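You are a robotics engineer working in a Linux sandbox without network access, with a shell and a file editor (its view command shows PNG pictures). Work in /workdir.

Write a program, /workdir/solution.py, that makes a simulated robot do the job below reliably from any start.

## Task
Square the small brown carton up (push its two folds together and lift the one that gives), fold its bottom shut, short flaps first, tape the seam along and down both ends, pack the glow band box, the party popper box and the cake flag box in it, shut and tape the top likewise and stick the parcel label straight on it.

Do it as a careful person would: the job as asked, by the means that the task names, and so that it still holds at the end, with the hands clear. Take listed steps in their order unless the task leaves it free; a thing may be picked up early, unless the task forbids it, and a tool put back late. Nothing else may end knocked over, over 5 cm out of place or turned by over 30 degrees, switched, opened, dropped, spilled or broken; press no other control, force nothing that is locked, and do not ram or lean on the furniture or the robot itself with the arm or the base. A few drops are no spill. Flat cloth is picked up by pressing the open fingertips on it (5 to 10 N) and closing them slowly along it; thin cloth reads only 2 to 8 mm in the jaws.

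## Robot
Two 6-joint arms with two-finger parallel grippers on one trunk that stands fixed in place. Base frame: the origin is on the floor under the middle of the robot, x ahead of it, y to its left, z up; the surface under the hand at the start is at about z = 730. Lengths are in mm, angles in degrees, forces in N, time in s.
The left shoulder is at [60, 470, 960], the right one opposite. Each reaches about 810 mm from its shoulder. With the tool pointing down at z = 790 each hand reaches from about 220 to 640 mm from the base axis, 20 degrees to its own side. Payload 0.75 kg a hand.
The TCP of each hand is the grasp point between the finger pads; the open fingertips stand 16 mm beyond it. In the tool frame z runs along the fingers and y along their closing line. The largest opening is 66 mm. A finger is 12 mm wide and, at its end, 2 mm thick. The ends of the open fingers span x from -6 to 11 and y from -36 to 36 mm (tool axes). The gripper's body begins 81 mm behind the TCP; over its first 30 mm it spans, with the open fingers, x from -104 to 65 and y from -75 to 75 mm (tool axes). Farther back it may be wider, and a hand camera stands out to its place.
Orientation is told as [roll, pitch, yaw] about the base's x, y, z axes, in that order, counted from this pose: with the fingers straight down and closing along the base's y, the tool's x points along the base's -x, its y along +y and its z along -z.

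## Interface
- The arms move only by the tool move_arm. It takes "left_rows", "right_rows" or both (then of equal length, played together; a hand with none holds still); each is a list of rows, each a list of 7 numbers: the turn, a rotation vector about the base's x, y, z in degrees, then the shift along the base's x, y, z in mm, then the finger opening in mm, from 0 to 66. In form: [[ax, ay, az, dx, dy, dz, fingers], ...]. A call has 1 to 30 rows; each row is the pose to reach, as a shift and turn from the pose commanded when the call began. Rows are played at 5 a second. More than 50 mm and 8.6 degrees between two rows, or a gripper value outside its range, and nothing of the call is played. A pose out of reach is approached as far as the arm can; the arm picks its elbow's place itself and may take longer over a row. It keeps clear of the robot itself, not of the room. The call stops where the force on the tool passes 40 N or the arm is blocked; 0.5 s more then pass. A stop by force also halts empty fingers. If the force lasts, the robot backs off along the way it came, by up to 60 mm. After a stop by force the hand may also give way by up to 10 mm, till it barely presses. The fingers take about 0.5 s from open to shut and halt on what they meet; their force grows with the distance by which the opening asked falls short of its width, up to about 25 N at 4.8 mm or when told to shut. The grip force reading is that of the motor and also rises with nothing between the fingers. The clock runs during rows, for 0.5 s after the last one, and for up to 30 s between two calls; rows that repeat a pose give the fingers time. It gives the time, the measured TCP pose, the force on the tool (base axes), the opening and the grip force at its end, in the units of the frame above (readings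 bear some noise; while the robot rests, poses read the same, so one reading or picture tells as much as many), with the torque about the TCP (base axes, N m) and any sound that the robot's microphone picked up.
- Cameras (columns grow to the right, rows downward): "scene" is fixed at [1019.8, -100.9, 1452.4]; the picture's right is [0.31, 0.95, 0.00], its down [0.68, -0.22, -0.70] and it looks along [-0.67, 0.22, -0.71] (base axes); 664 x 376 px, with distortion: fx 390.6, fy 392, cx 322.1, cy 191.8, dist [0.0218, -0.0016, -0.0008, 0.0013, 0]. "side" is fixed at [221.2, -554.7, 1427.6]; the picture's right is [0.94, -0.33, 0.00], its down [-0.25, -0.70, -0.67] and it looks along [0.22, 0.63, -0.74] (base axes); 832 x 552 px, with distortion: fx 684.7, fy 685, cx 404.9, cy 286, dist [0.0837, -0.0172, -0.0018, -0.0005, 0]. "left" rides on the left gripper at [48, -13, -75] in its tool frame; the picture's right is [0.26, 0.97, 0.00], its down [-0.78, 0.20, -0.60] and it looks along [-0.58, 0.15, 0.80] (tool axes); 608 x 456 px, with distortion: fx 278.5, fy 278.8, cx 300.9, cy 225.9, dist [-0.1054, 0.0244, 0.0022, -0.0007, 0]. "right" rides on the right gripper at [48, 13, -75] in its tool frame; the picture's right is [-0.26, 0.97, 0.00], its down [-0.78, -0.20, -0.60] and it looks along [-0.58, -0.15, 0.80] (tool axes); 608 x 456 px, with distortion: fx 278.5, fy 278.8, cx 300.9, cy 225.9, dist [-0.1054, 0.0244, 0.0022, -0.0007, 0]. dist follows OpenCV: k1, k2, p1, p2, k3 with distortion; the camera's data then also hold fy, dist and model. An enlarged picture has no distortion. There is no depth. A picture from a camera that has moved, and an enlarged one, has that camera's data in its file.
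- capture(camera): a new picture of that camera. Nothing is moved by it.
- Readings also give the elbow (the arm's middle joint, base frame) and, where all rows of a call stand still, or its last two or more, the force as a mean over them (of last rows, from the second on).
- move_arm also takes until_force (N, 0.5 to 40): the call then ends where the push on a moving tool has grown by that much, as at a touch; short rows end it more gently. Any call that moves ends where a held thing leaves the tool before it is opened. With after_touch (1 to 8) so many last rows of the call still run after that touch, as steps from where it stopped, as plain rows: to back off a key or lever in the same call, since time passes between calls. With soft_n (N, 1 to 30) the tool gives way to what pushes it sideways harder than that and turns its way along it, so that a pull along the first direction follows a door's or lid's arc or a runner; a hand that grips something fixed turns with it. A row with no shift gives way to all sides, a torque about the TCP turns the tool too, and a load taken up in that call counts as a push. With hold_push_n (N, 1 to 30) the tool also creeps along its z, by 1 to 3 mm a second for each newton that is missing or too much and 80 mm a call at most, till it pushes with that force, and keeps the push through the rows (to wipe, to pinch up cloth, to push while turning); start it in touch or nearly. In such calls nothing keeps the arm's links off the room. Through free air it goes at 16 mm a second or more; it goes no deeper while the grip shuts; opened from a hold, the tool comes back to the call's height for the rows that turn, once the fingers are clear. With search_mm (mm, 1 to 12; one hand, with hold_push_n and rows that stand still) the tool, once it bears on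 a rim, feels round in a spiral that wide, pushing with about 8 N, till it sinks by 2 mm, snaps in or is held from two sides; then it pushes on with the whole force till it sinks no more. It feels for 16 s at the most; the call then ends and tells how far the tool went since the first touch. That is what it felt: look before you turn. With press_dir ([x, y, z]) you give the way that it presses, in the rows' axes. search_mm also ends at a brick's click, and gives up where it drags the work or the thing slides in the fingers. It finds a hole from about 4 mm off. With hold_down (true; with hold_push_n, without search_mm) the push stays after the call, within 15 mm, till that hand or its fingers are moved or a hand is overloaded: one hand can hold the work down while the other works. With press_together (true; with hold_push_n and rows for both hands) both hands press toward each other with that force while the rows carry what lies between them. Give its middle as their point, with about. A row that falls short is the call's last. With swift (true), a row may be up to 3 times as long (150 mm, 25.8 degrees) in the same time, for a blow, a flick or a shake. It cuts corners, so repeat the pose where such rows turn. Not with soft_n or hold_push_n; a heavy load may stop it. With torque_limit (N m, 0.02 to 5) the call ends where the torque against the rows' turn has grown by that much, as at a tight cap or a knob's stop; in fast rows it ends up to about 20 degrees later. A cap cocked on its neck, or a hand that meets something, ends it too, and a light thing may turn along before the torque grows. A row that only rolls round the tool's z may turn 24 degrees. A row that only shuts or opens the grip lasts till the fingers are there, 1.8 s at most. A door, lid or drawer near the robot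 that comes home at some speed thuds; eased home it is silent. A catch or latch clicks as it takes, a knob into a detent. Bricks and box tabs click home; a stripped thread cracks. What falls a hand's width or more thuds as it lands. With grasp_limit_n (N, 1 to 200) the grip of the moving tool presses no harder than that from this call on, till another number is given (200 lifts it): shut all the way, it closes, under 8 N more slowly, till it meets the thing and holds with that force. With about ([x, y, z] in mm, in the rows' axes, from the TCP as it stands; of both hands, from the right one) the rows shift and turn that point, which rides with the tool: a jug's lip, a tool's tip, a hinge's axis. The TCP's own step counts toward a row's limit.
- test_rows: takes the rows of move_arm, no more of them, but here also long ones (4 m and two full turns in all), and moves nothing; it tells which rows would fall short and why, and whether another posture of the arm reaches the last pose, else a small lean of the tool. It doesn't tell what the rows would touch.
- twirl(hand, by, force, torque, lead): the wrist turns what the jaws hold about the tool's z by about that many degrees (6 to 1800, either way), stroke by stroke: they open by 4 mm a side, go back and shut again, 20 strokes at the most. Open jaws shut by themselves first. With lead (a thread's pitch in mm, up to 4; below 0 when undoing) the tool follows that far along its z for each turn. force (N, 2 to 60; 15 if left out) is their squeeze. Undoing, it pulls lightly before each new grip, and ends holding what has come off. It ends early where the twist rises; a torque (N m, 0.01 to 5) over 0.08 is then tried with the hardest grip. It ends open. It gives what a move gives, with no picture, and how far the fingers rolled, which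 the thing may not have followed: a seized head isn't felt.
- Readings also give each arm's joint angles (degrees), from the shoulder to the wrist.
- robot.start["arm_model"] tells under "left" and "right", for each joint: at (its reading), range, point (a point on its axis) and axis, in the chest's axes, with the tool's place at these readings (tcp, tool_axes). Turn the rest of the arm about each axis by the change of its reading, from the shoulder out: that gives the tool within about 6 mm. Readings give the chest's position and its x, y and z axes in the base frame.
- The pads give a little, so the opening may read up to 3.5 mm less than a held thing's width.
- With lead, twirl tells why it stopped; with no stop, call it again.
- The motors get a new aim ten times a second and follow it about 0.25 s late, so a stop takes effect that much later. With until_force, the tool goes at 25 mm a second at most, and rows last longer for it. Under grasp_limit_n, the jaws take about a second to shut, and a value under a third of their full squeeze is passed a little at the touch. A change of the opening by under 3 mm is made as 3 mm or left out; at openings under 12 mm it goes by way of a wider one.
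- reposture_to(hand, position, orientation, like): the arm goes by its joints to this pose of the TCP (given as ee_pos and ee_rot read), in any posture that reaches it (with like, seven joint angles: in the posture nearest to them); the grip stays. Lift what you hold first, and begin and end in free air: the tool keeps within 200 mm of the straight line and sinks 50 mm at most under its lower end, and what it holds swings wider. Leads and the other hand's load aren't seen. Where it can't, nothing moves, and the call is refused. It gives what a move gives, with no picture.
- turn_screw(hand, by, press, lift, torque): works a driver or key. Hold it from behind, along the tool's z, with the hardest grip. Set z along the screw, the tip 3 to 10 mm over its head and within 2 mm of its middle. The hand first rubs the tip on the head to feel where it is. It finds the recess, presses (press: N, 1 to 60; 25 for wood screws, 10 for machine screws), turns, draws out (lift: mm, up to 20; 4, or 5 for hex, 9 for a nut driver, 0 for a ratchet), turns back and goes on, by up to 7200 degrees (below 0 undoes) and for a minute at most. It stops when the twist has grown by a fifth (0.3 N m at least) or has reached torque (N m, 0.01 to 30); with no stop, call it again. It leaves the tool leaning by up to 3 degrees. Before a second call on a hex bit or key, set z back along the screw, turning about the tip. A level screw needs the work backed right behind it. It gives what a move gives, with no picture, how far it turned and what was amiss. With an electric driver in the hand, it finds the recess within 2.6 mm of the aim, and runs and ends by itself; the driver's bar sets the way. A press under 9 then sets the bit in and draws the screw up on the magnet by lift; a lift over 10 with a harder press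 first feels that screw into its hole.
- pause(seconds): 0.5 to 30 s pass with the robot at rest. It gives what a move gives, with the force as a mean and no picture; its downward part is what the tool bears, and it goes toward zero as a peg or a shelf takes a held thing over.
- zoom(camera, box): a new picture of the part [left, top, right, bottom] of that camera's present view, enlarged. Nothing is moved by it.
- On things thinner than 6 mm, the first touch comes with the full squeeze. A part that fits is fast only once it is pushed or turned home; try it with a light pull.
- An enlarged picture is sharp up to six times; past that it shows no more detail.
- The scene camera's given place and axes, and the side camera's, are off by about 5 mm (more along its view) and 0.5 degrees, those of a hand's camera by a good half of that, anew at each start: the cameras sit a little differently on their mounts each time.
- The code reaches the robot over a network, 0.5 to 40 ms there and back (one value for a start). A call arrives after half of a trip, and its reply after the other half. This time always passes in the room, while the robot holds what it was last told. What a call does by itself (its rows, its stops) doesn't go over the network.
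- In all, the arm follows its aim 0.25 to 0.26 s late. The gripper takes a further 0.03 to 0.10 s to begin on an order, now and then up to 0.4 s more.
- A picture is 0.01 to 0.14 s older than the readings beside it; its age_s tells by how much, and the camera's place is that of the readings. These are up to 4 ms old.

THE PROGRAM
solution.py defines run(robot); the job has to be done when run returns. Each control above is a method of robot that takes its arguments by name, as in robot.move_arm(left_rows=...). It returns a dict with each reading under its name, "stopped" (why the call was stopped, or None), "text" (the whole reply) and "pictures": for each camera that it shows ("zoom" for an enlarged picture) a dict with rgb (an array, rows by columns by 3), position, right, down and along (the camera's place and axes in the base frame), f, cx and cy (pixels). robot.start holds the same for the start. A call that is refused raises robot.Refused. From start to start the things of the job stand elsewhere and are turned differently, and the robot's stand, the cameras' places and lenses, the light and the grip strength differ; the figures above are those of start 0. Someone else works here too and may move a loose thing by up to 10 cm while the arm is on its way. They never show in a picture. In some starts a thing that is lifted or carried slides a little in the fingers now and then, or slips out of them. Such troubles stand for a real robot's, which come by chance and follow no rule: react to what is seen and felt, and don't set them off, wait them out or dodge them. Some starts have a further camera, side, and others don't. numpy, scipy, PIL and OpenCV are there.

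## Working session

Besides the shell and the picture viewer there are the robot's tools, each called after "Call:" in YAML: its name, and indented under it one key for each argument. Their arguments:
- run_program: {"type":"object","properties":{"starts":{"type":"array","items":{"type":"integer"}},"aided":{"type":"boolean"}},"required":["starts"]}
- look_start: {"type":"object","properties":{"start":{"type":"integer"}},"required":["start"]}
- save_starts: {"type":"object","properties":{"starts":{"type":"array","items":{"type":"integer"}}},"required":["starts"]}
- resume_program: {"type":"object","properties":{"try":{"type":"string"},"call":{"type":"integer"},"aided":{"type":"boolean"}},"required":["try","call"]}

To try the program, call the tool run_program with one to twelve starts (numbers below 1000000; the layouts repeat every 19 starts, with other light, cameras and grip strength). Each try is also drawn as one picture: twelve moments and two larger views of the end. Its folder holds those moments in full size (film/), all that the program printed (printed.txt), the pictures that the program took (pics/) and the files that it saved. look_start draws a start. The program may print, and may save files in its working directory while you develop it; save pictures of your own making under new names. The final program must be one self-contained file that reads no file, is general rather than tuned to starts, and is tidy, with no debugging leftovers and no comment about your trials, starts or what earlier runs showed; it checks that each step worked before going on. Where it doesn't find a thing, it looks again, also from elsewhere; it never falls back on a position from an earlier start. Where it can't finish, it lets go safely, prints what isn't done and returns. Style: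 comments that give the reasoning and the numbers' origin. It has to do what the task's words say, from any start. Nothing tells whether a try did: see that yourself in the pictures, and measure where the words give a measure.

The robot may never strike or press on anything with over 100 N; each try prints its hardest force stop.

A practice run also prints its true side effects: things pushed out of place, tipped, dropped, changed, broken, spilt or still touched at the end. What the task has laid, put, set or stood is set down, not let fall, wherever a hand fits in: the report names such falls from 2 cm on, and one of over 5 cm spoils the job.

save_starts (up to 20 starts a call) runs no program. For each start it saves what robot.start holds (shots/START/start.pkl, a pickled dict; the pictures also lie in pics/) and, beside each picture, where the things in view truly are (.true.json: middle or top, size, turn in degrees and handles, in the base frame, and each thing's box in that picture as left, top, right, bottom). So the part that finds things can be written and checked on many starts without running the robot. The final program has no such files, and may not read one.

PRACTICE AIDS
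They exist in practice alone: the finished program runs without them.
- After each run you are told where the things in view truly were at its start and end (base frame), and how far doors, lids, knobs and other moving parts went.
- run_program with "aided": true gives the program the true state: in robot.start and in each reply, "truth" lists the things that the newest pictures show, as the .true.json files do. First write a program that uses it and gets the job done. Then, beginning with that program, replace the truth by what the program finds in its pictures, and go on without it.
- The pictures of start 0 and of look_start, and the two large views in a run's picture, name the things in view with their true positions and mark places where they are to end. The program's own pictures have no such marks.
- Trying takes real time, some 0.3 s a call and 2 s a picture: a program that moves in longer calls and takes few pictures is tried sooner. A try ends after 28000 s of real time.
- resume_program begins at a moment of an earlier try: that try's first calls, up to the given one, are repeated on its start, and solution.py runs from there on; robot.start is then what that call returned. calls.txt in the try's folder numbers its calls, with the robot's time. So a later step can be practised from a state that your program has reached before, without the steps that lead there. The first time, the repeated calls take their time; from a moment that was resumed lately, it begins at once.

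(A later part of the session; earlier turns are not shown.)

```bash
cd /workdir; wc -l w/core.py w/room.py w/eye.py w/find.py w/job.py w/dev2.py; cat w/mk2.sh; cat w/ed.py
```

```text
   335 w/core.py
   268 w/room.py
   190 w/eye.py
   402 w/find.py
   923 w/job.py
   184 w/dev2.py
  2302 total
#!/bin/sh
# w/mk2.sh 'python line' : dev build
cd /workdir; cat w/core.py w/room.py w/eye.py $(ls w/find.py 2>/dev/null) w/job.py w/dev2.py > solution.py; echo "$1" >> solution.py; python3 -c "import ast;ast.parse(open('solution.py').read())"
def sub(f,a,b):
    f='/workdir/w/'+f; s=open(f).read(); assert s.count(a)==1,(a,s.count(a)); open(f,'w').write(s.replace(a,b))
def span(f,a,b,new):
    f='/workdir/w/'+f; s=open(f).read(); assert s.count(a)==1,(a,s.count(a)); i=s.index(a); j=s.index(b,i+1) if b else len(s); open(f,'w').write(s[:i]+new+s[j:])
```

```bash
cd /workdir; cat w/core.py
```

```text
import contextlib
import copy
import functools
import itertools
import re
import numpy as np, cv2
from scipy.spatial.transform import Rotation
from scipy.optimize import least_squares
from scipy import sparse
from scipy.spatial.distance import cdist
from scipy.sparse.csgraph import connected_components

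HANDS = ('left', 'right')
SIDE = {'left': 1, 'right': -1}
OTHER = {'left': 'right', 'right': 'left'}
X, Y, Z = np.eye(3)
DOWN = np.diag([-1., 1, -1])
TABLE = 730.


class Trouble(Exception):
    """A step did not work."""


class Stopped(Trouble):
    """The robot ended a move early."""


class Dropped(Trouble):
    """What a hand carried has left it."""


def turn(vector):
    return Rotation.from_rotvec(np.asarray(vector, float), degrees=True).as_matrix()


def rotvec(R):
    return Rotation.from_matrix(R).as_rotvec(degrees=True)


def Rx(a):
    c, s = cos(a), sin(a)
    return np.array([[1, 0, 0], [0, c, -s], [0, s, c]])


def Ry(a):
    c, s = cos(a), sin(a)
    return np.array([[c, 0, s], [0, 1, 0], [-s, 0, c]])


def Rz(a):
    c, s = cos(a), sin(a)
    return np.array([[c, -s, 0], [s, c, 0], [0, 0, 1]])


def cos(a):
    return np.cos(np.radians(a))


def sin(a):
    return np.sin(np.radians(a))


def atan2(y, x):
    return np.degrees(np.arctan2(y, x))


def wrap(a, period=360.):
    return (a + period / 2) % period - period / 2


def norm(v):
    return float(np.linalg.norm(v))


def unit(v):
    return np.asarray(v, float) / norm(v)


def vec(*values):
    return np.array(values, float)


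def heading(az):
    return vec(cos(az), sin(az), 0)


def lean(az, tilt, roll=0.):
    return Rz(az) @ Ry(-tilt) @ DOWN @ Rz(roll)


def tip(place, R, at=(0, 0, 16)):
    """The TCP pose that brings the point `at` of the tool to a place."""
    return place - R @ vec(*at), R


def tool(z, y):
    z = unit(z)
    y = unit(y - z * (z @ y))
    return np.column_stack([np.cross(y, z), y, z])


SIGN = {'left': -1, 'right': 1}
LIMITS = np.array([[-175, 175], [-104, 70], [2, 178], [-175, 175], [-105, 126], [-175, 175]], float)
STIFFNESS = np.array([3.6, 7., 5.5, 1.3, 2., .25])
UPPER, KINK, FORE, HAND = np.hypot(60, 300), atan2(60, 300), 300., 199.7


# How far the trunk truly stands from where it is read, as calibration finds it.
STAND = np.zeros(3)


def shoulder(h):
    return vec(60, -470 * SIGN[h], 960) + STAND


def links(h, q):
    s = SIGN[h]
    upper = Rz(s * q[0]) @ Ry(q[1])
    fore = upper @ Ry(q[2])
    elbow = shoulder(h) + upper @ vec(60, 0, 300)
    wrist = elbow + FORE * fore[:, 2]
    R = fore @ Rz(s * q[3]) @ Ry(q[4]) @ Rz(s * q[5])
    return elbow, wrist, wrist + HAND * R[:, 2], R


def forward(h, q):
    return links(h, q)[2:]


def inverse(h, p, R, near=None):
    s = SIGN[h]
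    w = p - HAND * R[:, 2] - shoulder(h)
    c = (w @ w - UPPER ** 2 - FORE ** 2) / (2 * UPPER * FORE)
    if abs(c) > 1:
        return None
    bend, waist = np.degrees(np.arccos(c)), atan2(w[1], w[0])
    rise = atan2(np.hypot(w[0], w[1]), w[2]) - atan2(FORE * sin(bend), UPPER + FORE * c)
    M = (Rz(waist) @ Ry(rise + bend)).T @ R
    q = vec(s * waist, rise - KINK, bend + KINK, s * atan2(M[1, 2], M[0, 2]),
            np.degrees(np.arccos(np.clip(M[2, 2], -1, 1))), s * atan2(M[2, 1], -M[2, 0]))
    if near is None:
        return q
    return min((near + wrap(o - near) for o in (q, flip(q))), key=lambda o: np.abs(o - near).sum())


def flip(q):
    """The same tool pose with the wrist bent the other way."""
    return wrap(q * vec(1, 1, 1, 1, -1, 1) + vec(0, 0, 0, 180, 0, 180))


def solve(h, p, R, flipped=False):
    q = inverse(h, p, R)
    return flip(q) if flipped and q is not None else q


def wrench(force, at=(0, 0, 0)):
    return np.r_[force, np.cross(at, force) / 1000]


def give(h, q, push):
    if not np.any(push):
        return np.zeros(6)
    p, R = forward(h, q)
    moved = [forward(h, q + step) for step in np.eye(6) * .01]
    levers = np.array([np.r_[(p1 - p) / 1000, np.radians(rotvec(R1 @ R.T))] for p1, R1 in moved]) / np.radians(.01)
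    return levers @ push / STIFFNESS


def margin(q):
    return -180. if q is None else float(min((q - LIMITS[:, 0]).min(), (LIMITS[:, 1] - q).min()))


class Arms:
    def __init__(self, robot):
        self.robot, self.last, STAND[:] = robot, robot.start, 0
        self.offset = {h: np.zeros(6) for h in HANDS}
        self.friction = {h: np.ones(6) for h in HANDS}
        self.sag = {h: np.zeros(6) for h in HANDS}
        self.grip = {h: self.last[h + '_width'] for h in HANDS}
        self.load = dict.fromkeys(HANDS)
        self.aim, self.push, self.sent, self.sense, self.trim, self.unsure = {}, {}, {}, {}, {}, {}
        self.heard = []
        for h in HANDS:
            self.adopt(h)

    def call(self, name, **arguments):
        try:
            self.last = getattr(self.robot, name)(**arguments)
        except self.robot.Refused as refusal:
            raise Trouble(f'the robot refused a move: {refusal}')
        self.heard += ' '.join(re.findall(r'heard: (.*)', self.last['text'])).replace(',', ' ').split()
        short = re.search(r'\w+ hand out of reach.*', self.last['text'])
        return self.last['stopped'] or short and short.group()

    def reading(self, h):
        coarse = np.delete(np.array(self.last[h + '_joint angles'], float), 2)
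        R = Rotation.from_euler('xyz', self.last[h + '_ee_rot'], degrees=True).as_matrix() @ DOWN
        fine = inverse(h, self.last[h + '_ee_pos'] + STAND, R, coarse)
        return coarse if fine is None or np.abs(fine - coarse).max() > .5 else fine

    def joints(self, h):
        return self.reading(h) + self.offset[h]

    def pose(self, h):
        return forward(h, self.joints(h))

    def goal(self, h):
        return forward(h, self.aim[h])

    def error(self, h):
        return self.pose(h)[0] - self.goal(h)[0]

    def width(self, h):
        return self.last[h + '_width']

    def adopt(self, h):
        self.aim[h], self.sent[h], self.unsure[h] = self.joints(h), self.reading(h), True
        self.sense[h], self.trim[h], self.push[h] = np.zeros(6), np.zeros(6), np.zeros(6)

    def correct(self, h, offset):
        self.aim[h], self.offset[h] = self.aim[h] + offset - self.offset[h], offset

    def lag(self, h, q, sense):
        out = np.hypot(*(links(h, q)[1] - shoulder(h))[:2])
        middle = vec(0, .11 + .0023 * out, .385, 0, .075, 0) + self.sag[h]
        band = vec(.205, .62 + .00077 * out, .505, .3, .295, .3) * self.friction[h]
        return middle - sense * band + self.trim[h]

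    def gauge(self):
        home, lags, model = dict(self.aim), [], []
        for side in (1, -1):
            self.play([{h: (home[h] + side * t, self.grip[h], np.zeros(6)) for h in HANDS}
                       for t in (-1, -.5, 0, .5, 1, 1.3, 1.5, 1.5)])
            lags.append({h: self.reading(h) - self.sent[h] for h in HANDS})
            model.append({h: self.lag(h, self.aim[h], side) for h in HANDS})
        for h in HANDS:
            self.friction[h] *= np.clip((lags[1][h] - lags[0][h]) / (model[1][h] - model[0][h]), .4, 2)
            self.sag[h] += np.clip((lags[0][h] + lags[1][h] - model[0][h] - model[1][h]) / 2, -.4, .4)

    def jump(self, h, q):
        sense, self.trim[h] = np.clip(self.sense[h] + (q - self.aim[h]) / .05, -1, 1), np.zeros(6)
        sent = q - self.offset[h] - self.lag(h, q, sense)
        p, R = forward(h, sent)
        stopped = self.call('reposture_to', hand=h, position=(p - STAND).tolist(), like=np.insert(sent, 2, 0).tolist(),
                            orientation=Rotation.from_matrix(R @ DOWN).as_euler('xyz', degrees=True).tolist())
        self.aim[h], self.sent[h], self.sense[h], self.unsure[h] = q, sent, sense, False
        if stopped or np.abs(self.joints(h) - q).max() > 6:
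            self.adopt(h)
            raise Stopped(f'the {h} arm did not take its posture')

    def plan(self, way, step, twist):
        hands = [h for h in HANDS if any(h in stop for stop in way)]
        now = {h: (*self.goal(h), self.grip[h], self.push[h]) for h in hands}
        q, rows = dict(self.aim), []
        for stop in way:
            to = {h: [a if b is None else b for a, b in zip(now[h], (*stop.get(h, ()), *[None] * 4))] for h in hands}
            for h in hands:
                to[h][3] = to[h][3] if len(to[h][3]) == 6 else wrench(to[h][3])
            spin = {h: rotvec(to[h][1] @ now[h][1].T) for h in hands}
            count = int(max(max(norm(to[h][0] - now[h][0]) / step, norm(spin[h]) / twist,
                                norm(to[h][3] - now[h][3]) / 4) for h in hands) - 1e-6) + 1
            for t in np.arange(1, count + 1) / count:
                for h in hands:
                    p = now[h][0] + t * (to[h][0] - now[h][0])
                    q[h] = inverse(h, p, turn(t * spin[h]) @ now[h][1], q[h])
                    if q[h] is None or margin(q[h] - self.offset[h]) < 1:
                        raise Trouble(f'the {h} arm does not reach {np.round(p)}')
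                rows.append({h: (q[h], *(now[h][k] + t * (to[h][k] - now[h][k]) for k in (2, 3))) for h in hands})
            now = to
        return rows

    def play(self, rows, **options):
        hands = list(rows[0])
        sent, sense, steps = dict(self.sent), dict(self.sense), []
        wish = {h: self.aim[h] + give(h, self.aim[h], self.push[h]) for h in hands}
        for row in rows:
            before = dict(sent)
            for h, (q, _, push) in row.items():
                q = q + give(h, q, push)
                sense[h] = np.clip(sense[h] + (q - wish[h]) / .05, -1, 1)
                wish[h], sent[h] = q, q - self.offset[h] - self.lag(h, q, sense[h])
            ends = [(forward(h, before[h]), forward(h, sent[h])) for h in hands]
            parts = int(max(max(norm(b[0] - a[0]) / 48, norm(rotvec(b[1] @ a[1].T)) / 8.3) for a, b in ends)) + 1
            for t in np.arange(1, parts + 1) / parts:
                steps.append({h: (before[h] + t * (sent[h] - before[h]), sense[h], *row[h]) for h in hands})
        held = {h: (self.sent[h], self.sense[h], self.aim[h], self.grip[h], self.push[h]) for h in HANDS}
        for _ in range(len(steps) // 30 + 6):
            batch, arguments = steps[:30], {}
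            for h in batch[0]:
                p0, R0 = forward(h, self.sent[h])
                poses = [(*forward(h, s[h][0]), s[h][3]) for s in batch]
                arguments[h + '_rows'] = [np.r_[rotvec(R @ R0.T), p - p0, np.clip(g, 0, 66)].tolist() for p, R, g in poses]
            stopped = self.call('move_arm', **arguments, **options)
            if stopped:
                for h in HANDS:
                    self.adopt(h)
                if 'left the tool' not in stopped:
                    raise Stopped(stopped)
                for h in HANDS:
                    if self.load[h] is not None and self.width(h) < 8:
                        self.load[h] = None
                        raise Dropped(stopped)
                row = re.search(r'row (\d+)', stopped)
                steps = [{**held, **s} for s in steps[min(int(row.group(1)) if row else 1, len(steps)) - 1:]]
                continue
            for h in batch[0]:
                self.sent[h], self.sense[h], self.aim[h], self.grip[h], self.push[h] = batch[-1][h]
            steps = steps[30:]
            if not steps:
                return
        raise Stopped('the move was ended again and again')

    def move(self, way, step=40., twist=7., **options):
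        self.play(self.plan(way, step, twist), **options)

    def go(self, h, p=None, R=None, g=None, push=None, **options):
        self.move([{h: (p, R, g, push)}], **options)

    def shift(self, h, by, **options):
        self.go(h, self.goal(h)[0] + by, **options)

    def settle(self, *hands, within=.7, tries=2):
        for _ in range(tries):
            back, there = {}, {}
            for h in hands:
                if within < norm(self.error(h)) < 8:
                    miss = self.aim[h] - self.joints(h)
                    side = np.where(self.sense[h] < 0, -1., 1.)
                    again = (miss * side < -.03) | (np.abs(self.sense[h]) < 1)
                    self.trim[h] = self.trim[h] - np.clip(miss, -.6, .6)
                    back[h] = (self.aim[h] - .4 * side * again, self.grip[h], self.push[h])
                    there[h] = (self.aim[h], self.grip[h], self.push[h])
            if back:
                self.play([back, back, there])
```

```bash
cd /workdir; cat w/room.py; cat w/eye.py
```

```text
# ---------------------------------------------------------------- shapes

class Block:
    """A box: its middle, axes and size."""

    def __init__(self, centre, R, size):
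        self.centre, self.R, self.half = vec(*centre), R, vec(*size) / 2

    @property
    def yaw(self):
        return atan2(self.R[1, 0], self.R[0, 0])

    def at(self, point):
        return self.centre + self.R @ vec(*point)

    def part(self, centre, size):
        return Block(self.at(centre), self.R, size)

    def moved(self, shift, R):
        thing = copy.copy(self)
        thing.centre, thing.R = self.centre + shift, R @ self.R
        return thing

    def blocks(self):
        return [self]


class Feeder(Block):
    """The label feeder; its x runs from the label's free edge into it."""

    def __init__(self, centre, R):
        super().__init__(centre, R, (118, 120, 75))

    def label(self):
        return self.part((-26, 0, 37.7), (114, 76, .2))

    def blocks(self):
        return [self, self.label()]


class Gun(Block):
    """The tape gun; its x runs from the handle to the nose and its z along the roll's axis."""

    ROLL, ROLLER, WEIGHT = (38, 8.5, 0), (141.5, -50.5, 0), (35, -5, 0)

    def __init__(self, centre, R):
        super().__init__(centre, R, (307, 125, 58))

    def blocks(self):
        return [self.part((69, 0, 0), (170, 125, 58)), self.part((-88, -17, 0), (132, 22, 32))]

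    def balls(self):
        parts = lattice(range(-140, -20, 20), [-17], [0], 15) + lattice([141.5], [-50.5], (-17, 0, 17), 13)
        parts += [(38 + 36 * cos(a), 8.5 + 36 * sin(a), z, 18) for a in range(0, 360, 30) for z in (-10, 10)]
        parts += lattice([131], [-28], (-17, 0, 17), 10) + [(110, -40, -20, 12), (80, -35, -20, 12)]
        return moved(np.array(parts, float), self.centre, self.R)


class HeldGun(Gun):
    """The gun between the pads. Its weight swings it about the closing line till its tail meets the gripper."""

    STOP = 48.5

    @classmethod
    def hanging(cls, angle, pry=0., along=63., across=8.):
        """The gun in the tool's axes: swung by an angle, pried against the pads, and slid between them."""
        R = Ry(-angle) @ Rx(180) @ Rz(pry)
        return cls(R @ vec(along, 16.5, across), R)

    @property
    def hang(self):
        return atan2(self.R[2, 0], self.R[0, 0])


class Carton:
    """The carton as twelve plates. Its long walls run along u, which points left; v points away from the robot.

    shear is the angle between its walls (2 when flat), upper holds the angles of the left, far, right and near
    flap of the end that is up (or that faces the robot while it lies), and lower is that of the other end's flaps."""

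    def __init__(self, place, az, lying=False, shear=90., upper=(0, 0, 0, 0), lower=0., taped=False):
        self.place, self.az, self.lying = vec(*place[:2]), az, lying
        self.shear, self.upper, self.lower, self.taped = shear, vec(*upper), lower, taped
        self.u, self.v = heading(az), heading(az - 90)
        self.c = vec(*self.place, TABLE + (3.5 + 75 * sin(shear) if lying else 52 if lower else 126))

    def but(self, **changes):
        names = 'place', 'az', 'lying', 'shear', 'upper', 'lower', 'taped'
        return Carton(**{**{name: getattr(self, name) for name in names}, **changes})

    @property
    def centre(self):
        return self.c

    def moved(self, shift, R):
        return self.but(place=self.place + shift[:2], az=self.az + rotvec(R)[2])

    def blocks(self):
        """Inside it measures 220 x 150 x 101; the card is 3.5 thick and the flaps are 76 long."""
        R, x, y = Rz(self.az - 90) @ Ry(-90 * self.lying), 75 * sin(self.shear), 75 * cos(self.shear)
        corners = np.array([(-x, 110 + y, 0), (x, 110 - y, 0), (x, -110 - y, 0), (-x, y - 110, 0)]) @ R.T
        up, plates = R[:, 2], []
        for k, (a, b) in enumerate(zip(corners, np.roll(corners, -1, 0))):
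            along, length, hinge = unit(b - a), norm(b - a), (46.2, 50.3)[k % 2]
            out = np.cross(up, along)
            middle = self.c + (a + b) / 2 + 1.75 * out
            plates.append(Block(middle, np.column_stack([along, out, up]), (length, 3.5, 101)))
            for end, angle in ((up, self.upper[k]), (-up, self.lower)):
                reach = cos(angle) * end - sin(angle) * out
                axes = np.column_stack([along, np.cross(reach, along), reach])
                plates.append(Block(middle + hinge * end + 38 * reach, axes, (length - 4, 3.5, 76)))
        return plates


def lattice(xs, ys, zs, radius):
    return [(x, y, z, radius) for x in xs for y in ys for z in zs]


# The gripper's body as balls in the tool's axes: rail, both cameras with their brackets, wrist.
BODY = np.array(lattice((-13, 13), np.linspace(-61, 61, 7), [-84], 16) + lattice((-66, -88), (-7, 7), (-101, -119), 16)
                + lattice([60], (-10, 10), [-95], 12) + [(38, 0, -95, 14), (-40, 0, -115, 14)]
                + lattice([0], [0], (-120, -150, -180, -200), 36), float)
FINGER = np.array([ball for z, wide, thick in ((12, 3, 3), (0, 6, 4), (-15, 9, 6), (-32, 12, 9), (-52, 16, 10))
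                   for ball in lattice((1 - wide, 1 + wide), [thick], [z], thick)], float)


def moved(balls, p, R):
    return np.c_[p + balls[:, :3] @ R.T, balls[:, 3]]


def arm_balls(h, q, opening=None, load=None):
    """An arm as balls (x, y, z, radius); without an opening the fingers are left out."""
    elbow, wrist, p, R = links(h, q)
    hand = [BODY] + [(FINGER + vec(0, opening / 2, 0, 0)) * vec(1, s, 1, 1) for s in (-1, 1) if opening is not None]
    hand = np.vstack(hand if load is None else hand + [load])
    return np.vstack([moved(hand, p, R), np.c_[np.linspace(elbow, wrist, 9), np.full(9, 38)]])


def gaps(balls, blocks):
    """For each block its distance from the nearest ball."""
    balls = balls.reshape(-1, 4)
    beyond = np.array([np.abs((balls[:, :3] - b.centre) @ b.R) - b.half for b in blocks])
    return (np.linalg.norm(np.maximum(beyond, 0), axis=2) + np.minimum(beyond.max(2), 0) - balls[:, 3]).min(1)


def apart(a, b):
    return float((cdist(a[:, :3], b[:, :3]) - a[:, 3:] - b[:, 3]).min())


def comfort(h, q):
    """The room left in the joints, in mm or thereabouts. With the wrist over 585 from the shoulder, the
    elbow's friction alone reads as a force of 40 N and stops the arm."""
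    return -200. if q is None else min(3 * (margin(q) - 5), 585 - norm(links(h, q)[1] - shoulder(h)), 2 * (abs(q[4]) - 8))


class Traveller(Arms):
    """Arms that find their way between the things of the room."""

    # A high posture on the arm's own side, where the wrist can bend over.
    HUB = vec(20, 0, 115, 0, 30, 0)

    def __init__(self, robot):
        super().__init__(robot)
        self.room = {'table': [Block((500, 0, TABLE - 50), np.eye(3), (1000, 2000, 100))],
                     'stand': [Block((28, 0, 800), np.eye(3), (300, 1240, 66))],
                     'back of the bench': [Block((800, 0, 860), np.eye(3), (300, 600, 280))]}

    def blocks(self, *without):
        return [block for name, blocks in self.room.items() if name not in without for block in blocks]

    def balls(self, h, q):
        return arm_balls(h, q, self.grip[h] if self.load[h] is not None else 66, self.load[h])

    def ease(self, way, flipped=(), without=('table', 'carton'), blocks=None, fingers=True):
        """The least room that the stops of a way leave, toward things, each other and the joints' limits."""
        least, blocks = 99., self.blocks(*without) if blocks is None else blocks
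        for stop in way:
            bodies = []
            for h, (p, R, opening, *_) in stop.items():
                q = solve(h, p, R, h in flipped)
                least = min(least, comfort(h, q))
                if q is not None:
                    bodies.append(arm_balls(h, q, opening if fingers else None))
            if bodies:
                least = min(least, gaps(np.vstack(bodies), blocks).min(), apart(*bodies) if len(bodies) > 1 else 99)
        return least

    def route(self, h, goal, other, pace):
        """Joint postures from here to the goal that keep 20 mm off all things, or as far off as the ends do."""
        start, blocks = self.aim[h], self.blocks()
        ends = [self.balls(h, q) for q in (start, goal)]
        wanted = np.minimum(gaps(np.array(ends), blocks), 20) - 1.5
        wanted_other = min(20, *(apart(end, other) for end in ends)) - 1.5

        def raised(q, by):
            p, R = forward(h, q)
            return inverse(h, p + by, R, q)

        def detours():
            yield []
            hub = np.r_[self.HUB[:3], (start[3:] + goal[3:]) / 2]
            for by in (50 * Z, 110 * Z, 110 * Z - 60 * SIGN[h] * Y, 180 * Z - 60 * SIGN[h] * Y):
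                first, last = raised(start, by), raised(goal, by)
                yield from ([first], [last], [first, last], [first, hub, last])
            chance = np.random.default_rng(0)
            for _ in range(150):
                yield [q + chance.normal(0, 1, 6) * vec(12, 12, 15, 15, 8, 20) for q in (start, (start + goal) / 2, goal)]

        for stations in detours():
            if all(margin(q) > 5 and q[4] * goal[4] > 0 and comfort(h, q) > 0 for q in stations):
                path = [start]
                for q in stations + [goal]:
                    path += list(np.linspace(path[-1], q, int(np.abs(q - path[-1]).max() / pace) + 2)[1:])
                fine = np.array([self.balls(h, (a + b) / 2) for a, b in zip(path, path[1:])] + [self.balls(h, q) for q in path])
                if (gaps(fine, blocks) > wanted).all() and apart(fine.reshape(-1, 4), other) > wanted_other:
        return None

    def travel(self, goals, openings=None):
        """Bring one arm or both to joint postures."""
        bent = [h for h in goals if goals[h][4] * self.aim[h][4] < 0]
        if bent:
            hubs = {h: np.r_[self.HUB[:3], goals[h][3], 30 * np.sign(self.aim[h][4]), goals[h][5]] for h in bent}
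            self.travel(hubs)
            for h in bent:
                self.jump(h, hubs[h] * vec(1, 1, 1, 1, -1, 1))
        for tries_left in (2, 1, 0):
            try:
                self.play(self.journey(goals, {**self.grip, **(openings or {})}))
                break
            except Stopped:
                if not tries_left:
                    raise
        for h, q in goals.items():
            if self.unsure[h] or norm(self.error(h)) > 12:
                self.jump(h, q)

    def journey(self, goals, openings):
        pace = 7 if all(self.load[h] is None for h in goals) else 5
        for order in itertools.permutations(goals):
            at, paths = dict(self.aim), {}
            for h in order:
                paths[h] = self.route(h, goals[h], self.balls(OTHER[h], at[OTHER[h]]), pace)
                at[h] = goals[h]
            if all(path is not None for path in paths.values()):
                break
        else:
            raise Trouble('there is no free way for the arms')
        for h in goals:
            self.trim[h] = np.zeros(6)
        lengths = [len(paths[h]) for h in order]
        for delay in (0, lengths[0] // 2, lengths[0]):
            rows = [{h: paths[h][np.clip(k - delay * n, 0, lengths[n] - 1)] for n, h in enumerate(order)}
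                    for k in range(1, max(lengths[0], lengths[-1] + delay) + 1)]
            if len(order) == 1 or all(apart(*(self.balls(h, q) for h, q in row.items())) > 20 for row in rows):
                break
        return [{h: (q, openings[h] if 2 * k >= len(rows) else self.grip[h], np.zeros(6)) for h, q in row.items()}
                for k, row in enumerate(rows, 1)]

    def approach(self, stop, flipped=()):
        """Travel to a stop of a way."""
        goals = {h: solve(h, *stop[h][:2], h in flipped) for h in stop}
        for h, q in goals.items():
            if q is None or margin(q - self.offset[h]) < 2:
                raise Trouble(f'the {h} arm does not reach {np.round(stop[h][0])}')
        self.travel(goals, {h: stop[h][2] for h in stop})


# ---------------------------------------------------------------- cameras

# Outline of the open fingers in the left hand camera's picture; the right one is its mirror image.
FINGERS = [[(0, 148), (218, 131), (224, 170), (88, 456), (0, 456)],
           [(376, 200), (395, 178), (608, 278), (608, 456), (410, 456)]]


def rotation(M):
    """The rotation nearest to a matrix of rounded numbers."""
    U, _, V = np.linalg.svd(M)
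    return U @ V


class View:
    """A picture with its camera: place p, axes R (right, down, along) and lens."""

    def __init__(self, name, picture, readings):
        self.name, self.rgb, self.readings = name, picture['rgb'], readings
        self.p = np.array(picture['position'], float)
        self.R = rotation(np.column_stack([picture[axis] for axis in ('right', 'down', 'along')]))
        self.focal = vec(picture['f'], picture.get('fy', picture['f']))
        self.centre = vec(picture['cx'], picture['cy'])
        self.dist = np.array(picture.get('dist', np.zeros(5)), float)
        self.free = np.ones(self.rgb.shape[:2], np.uint8)
        if name in HANDS:
            for outline in FINGERS:
                cv2.fillPoly(self.free, [np.int32([(x if name == 'left' else 604 - x, y) for x, y in outline])], 0)
            self.free[148:, -5:] = 0

    def bend(self, flat):
        """Lens distortion, as in OpenCV."""
        k1, k2, p1, p2, k3 = self.dist
        x, y = flat[..., 0], flat[..., 1]
        r = x * x + y * y
        radial = 1 + r * (k1 + r * (k2 + r * k3))
        return np.stack([x * radial + 2 * p1 * x * y + p2 * (r + 2 * x * x),
                         y * radial + p1 * (r + 2 * y * y) + 2 * p2 * x * y], -1)

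    def project(self, points):
        """Pixels of points; those behind the camera land far outside the picture."""
        local = (points - self.p) @ self.R
        flat = np.clip(local[..., :2] / np.maximum(local[..., 2:], 1e-3), -2.5, 2.5)
        return self.bend(flat) * self.focal + self.centre

    def flatten(self, pixels):
        """Pixels as points of the ideal picture plane at distance 1."""
        flat = bent = (np.asarray(pixels, float) - self.centre) / self.focal
        for _ in range(12):
            flat = flat + bent - self.bend(flat)
        return flat

    def rays(self, pixels):
        flat = self.flatten(pixels)
        return np.concatenate([flat, np.ones_like(flat[..., :1])], -1) @ self.R.T

    def hide(self, balls):
        """Leave out what lies behind these balls (x, y, z, radius)."""
        for pixel, local, radius in zip(self.project(balls[:, :3]), (balls[:, :3] - self.p) @ self.R, balls[:, 3] + 6):
            if local[2] > radius and norm(local) < 2.2 * local[2]:
                cv2.circle(self.free, np.int32(pixel), int(self.focal[0] * radius * norm(local) / local[2] ** 2) + 1, 0, -1)

    def on_level(self, pixels, z):
        rays = self.rays(pixels)
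        return self.p + rays * ((z - self.p[2]) / rays[..., 2:])


class Rig:
    """Where the hand cameras truly are: joint offsets (6), mount shift (3) and mount turn (3) for each arm."""

    # Expected size of these errors: the readings lie 2 to 6 degrees off, mostly at the wrist,
    # and a hand camera about 3 mm and 0.3 degrees.
    SPREAD = vec(.5, .5, .7, 2, 2, 2, 1.8, 1.8, 1.8, .2, .2, .2)
    # What such a model leaves unexplained in a single picture (mm, degrees).
    SLACK = vec(.6, .6, .6, .08, .08, .08)

    def __init__(self, views):
        self.mount, self.error = {}, {h: np.zeros(12) for h in HANDS}
        for view in views:
            p, R = forward(view.name, view.readings[view.name])
            self.mount[view.name] = (view.p - p) @ R, R.T @ view.R

    def camera(self, h, reading, error):
        p, R = forward(h, reading + error[:6])
        return p + R @ (self.mount[h][0] + error[6:9]), R @ turn(error[9:]) @ self.mount[h][1]

    def place(self, view):
        view.p, view.R = self.camera(view.name, view.readings[view.name], self.error[view.name])
        return view

    def misfit(self, view, error):
        p, R = self.camera(view.name, view.readings[view.name], error)
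        return np.r_[view.p - p, rotvec(view.R @ R.T)] / self.SLACK

    def fit(self, views):
        """Bundle adjustment on features of the room. Returns the number of sightings that agree, per hand."""
        point, shot, flat = feature_tracks(views)
        count, focal = len(views), views[0].focal[0]
        for round_, blur in enumerate([30, 20, 20, 10, 10, 5, 5, 3, 3, 2, 1.5, 1, 1, .7, .7, .7]):
            p, R = np.array([v.p for v in views])[shot], np.array([v.R for v in views])[shot]
            if round_ in (0, 2, 4, 6):
                points = triangulate(point, p, np.einsum('nij,nj->ni', R, np.c_[flat, np.ones(len(flat))]))
            arm = points[point] - p
            local = np.einsum('nji,nj->ni', R, arm)
            ahead = local[:, 2] > 60
            depth = np.where(ahead, local[:, 2], 1e3)[:, None]
            miss = (local[:, :2] / depth - flat) * focal
            size = np.linalg.norm(miss, axis=1)
            weight = (ahead / np.hypot(1, size / blur) / max(.5, blur / 2))[:, None]
            by_local = np.concatenate([np.tile(np.eye(2), (len(flat), 1, 1)), -(local[:, :2] / depth)[:, :, None]], 2)
            by_point = np.einsum('nij,nkj->nik', by_local * (focal * weight / depth)[:, :, None], R)
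            by_camera = np.concatenate([-by_point, np.radians(np.cross(by_point, arm[:, None]))], 2)
            A, B, miss = blocks(by_camera, shot, count), blocks(by_point, point, len(points)), (miss * weight).ravel()

            # The points are eliminated (Schur complement); cameras and arm errors remain.
            own = np.zeros((len(points), 3, 3))
            np.add.at(own, point, np.einsum('nij,nik->njk', by_point, by_point))
            own += np.eye(3) * (1e-3 * (round_ < 6) * np.trace(own, axis1=1, axis2=2)[:, None, None] + 1e-6)
            loose, both = blocks(np.linalg.inv(own), np.arange(len(points)), len(points)), A.T @ B
            ties, tied = self.ties(views)
            normal, slope = ties.T @ ties, ties.T @ tied
            normal[:6 * count, :6 * count] += (A.T @ A - both @ loose @ both.T).toarray()
            slope[:6 * count] += A.T @ miss - both @ (loose @ (B.T @ miss))
            step = -np.linalg.solve(normal, slope)
            points -= (loose @ (B.T @ miss + both.T @ step[:6 * count])).reshape(-1, 3)
            for view, move in zip(views, step[:6 * count].reshape(-1, 6)):
                view.p, view.R = view.p + move[:3], turn(move[3:]) @ view.R
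            for h, change in zip(HANDS, step[6 * count:].reshape(2, 12)):
                self.error[h] = self.error[h] + change
        names = np.array([v.name for v in views])[shot]
        return {h: int((ahead & (size < 1) & (names == h)).sum()) for h in HANDS}

    def ties(self, views):
        """Linearised residuals that tie each camera to its arm, and the arm errors to zero."""
        n = 6 * len(views)
        ties, tied = np.zeros((n + 24, n + 24)), np.zeros(n + 24)
        for k, view in enumerate(views):
            rows, first, error = slice(6 * k, 6 * k + 6), n + 12 * HANDS.index(view.name), self.error[view.name]
            tied[rows] = self.misfit(view, error)
            ties[rows, rows] = np.diag(1 / self.SLACK)
            ties[rows, first:first + 12] = np.transpose([self.misfit(view, error + d) - tied[rows] for d in np.eye(12) * .01]) / .01
        ties[n:, n:] = np.diag(1 / np.tile(self.SPREAD, 2))
        tied[n:] = ties[n:, n:] @ np.concatenate([self.error[h] for h in HANDS])
        return ties, tied


def blocks(values, columns, count):
    """A sparse matrix with one of the given blocks in each block row."""
    rows, width = values.shape[1:]
    return sparse.bsr_matrix((values, columns, np.arange(len(values) + 1)), (rows * len(values), width * count)).tocsr()


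def triangulate(point, origins, rays):
    """Where the rays of each point meet; parallel rays give a point across the room."""
    rays = rays / np.linalg.norm(rays, axis=1, keepdims=True)
    across = np.eye(3) - rays[:, :, None] * rays[:, None]
    A, b = np.zeros((point.max() + 1, 3, 3)), np.zeros((point.max() + 1, 3))
    np.add.at(A, point, across + 3e-4 * np.eye(3))
    np.add.at(b, point, np.einsum('nij,nj->ni', across, origins) + 3e-4 * (origins + 2500 * rays))
    return np.linalg.solve(A, b[:, :, None])[:, :, 0]


def feature_tracks(views):
    """SIFT features seen in three pictures or more: for each sighting its track, picture and ideal place."""
    sift, flats, looks = cv2.SIFT_create(1800, contrastThreshold=.012, enable_precise_upscale=True), [], []
    for view in views:
        keys, look = sift.detectAndCompute(cv2.cvtColor(view.rgb, cv2.COLOR_RGB2GRAY), view.free)
        flats.append(view.flatten([key.pt for key in keys]))
        looks.append(np.sqrt(look / (look.sum(1, keepdims=True) + 1e-6)))
    first, pairs = np.cumsum([0] + [len(f) for f in flats]), []
    for i in range(len(views)):
        for j in range(i):
            apart = 1 - looks[i] @ looks[j].T
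            each, mate = np.arange(len(apart)), apart.argmin(1)
            best, mutual = apart[each, mate], apart.argmin(0)[mate] == each
            apart[each, mate] = 9
            clear = np.flatnonzero(mutual & (best < .62 * apart.min(1)))
            if len(clear) >= 14:
                agree = cv2.findEssentialMat(flats[i][clear], flats[j][mate[clear]], np.eye(3), cv2.RANSAC, .999, 1 / 280)[1]
                if agree is not None and agree.sum() >= 12:
                    pairs += [(first[i] + k, first[j] + mate[k]) for k in clear[agree.ravel() > 0]]
    if not pairs:
        raise Trouble('the hand cameras show nothing to calibrate on')
    graph = sparse.coo_matrix((np.ones(len(pairs)), tuple(np.transpose(pairs))), (first[-1], first[-1]))
    track, shot = connected_components(graph, directed=False)[1], np.repeat(np.arange(len(views)), np.diff(first))
    sightings = np.bincount(track)
    pictures = np.bincount(np.unique(track * len(views) + shot) // len(views))
    good = ((sightings >= 3) & (pictures == sightings))[track]
    return np.unique(track[good], return_inverse=True)[1], shot[good], np.concatenate(flats)[good]
```

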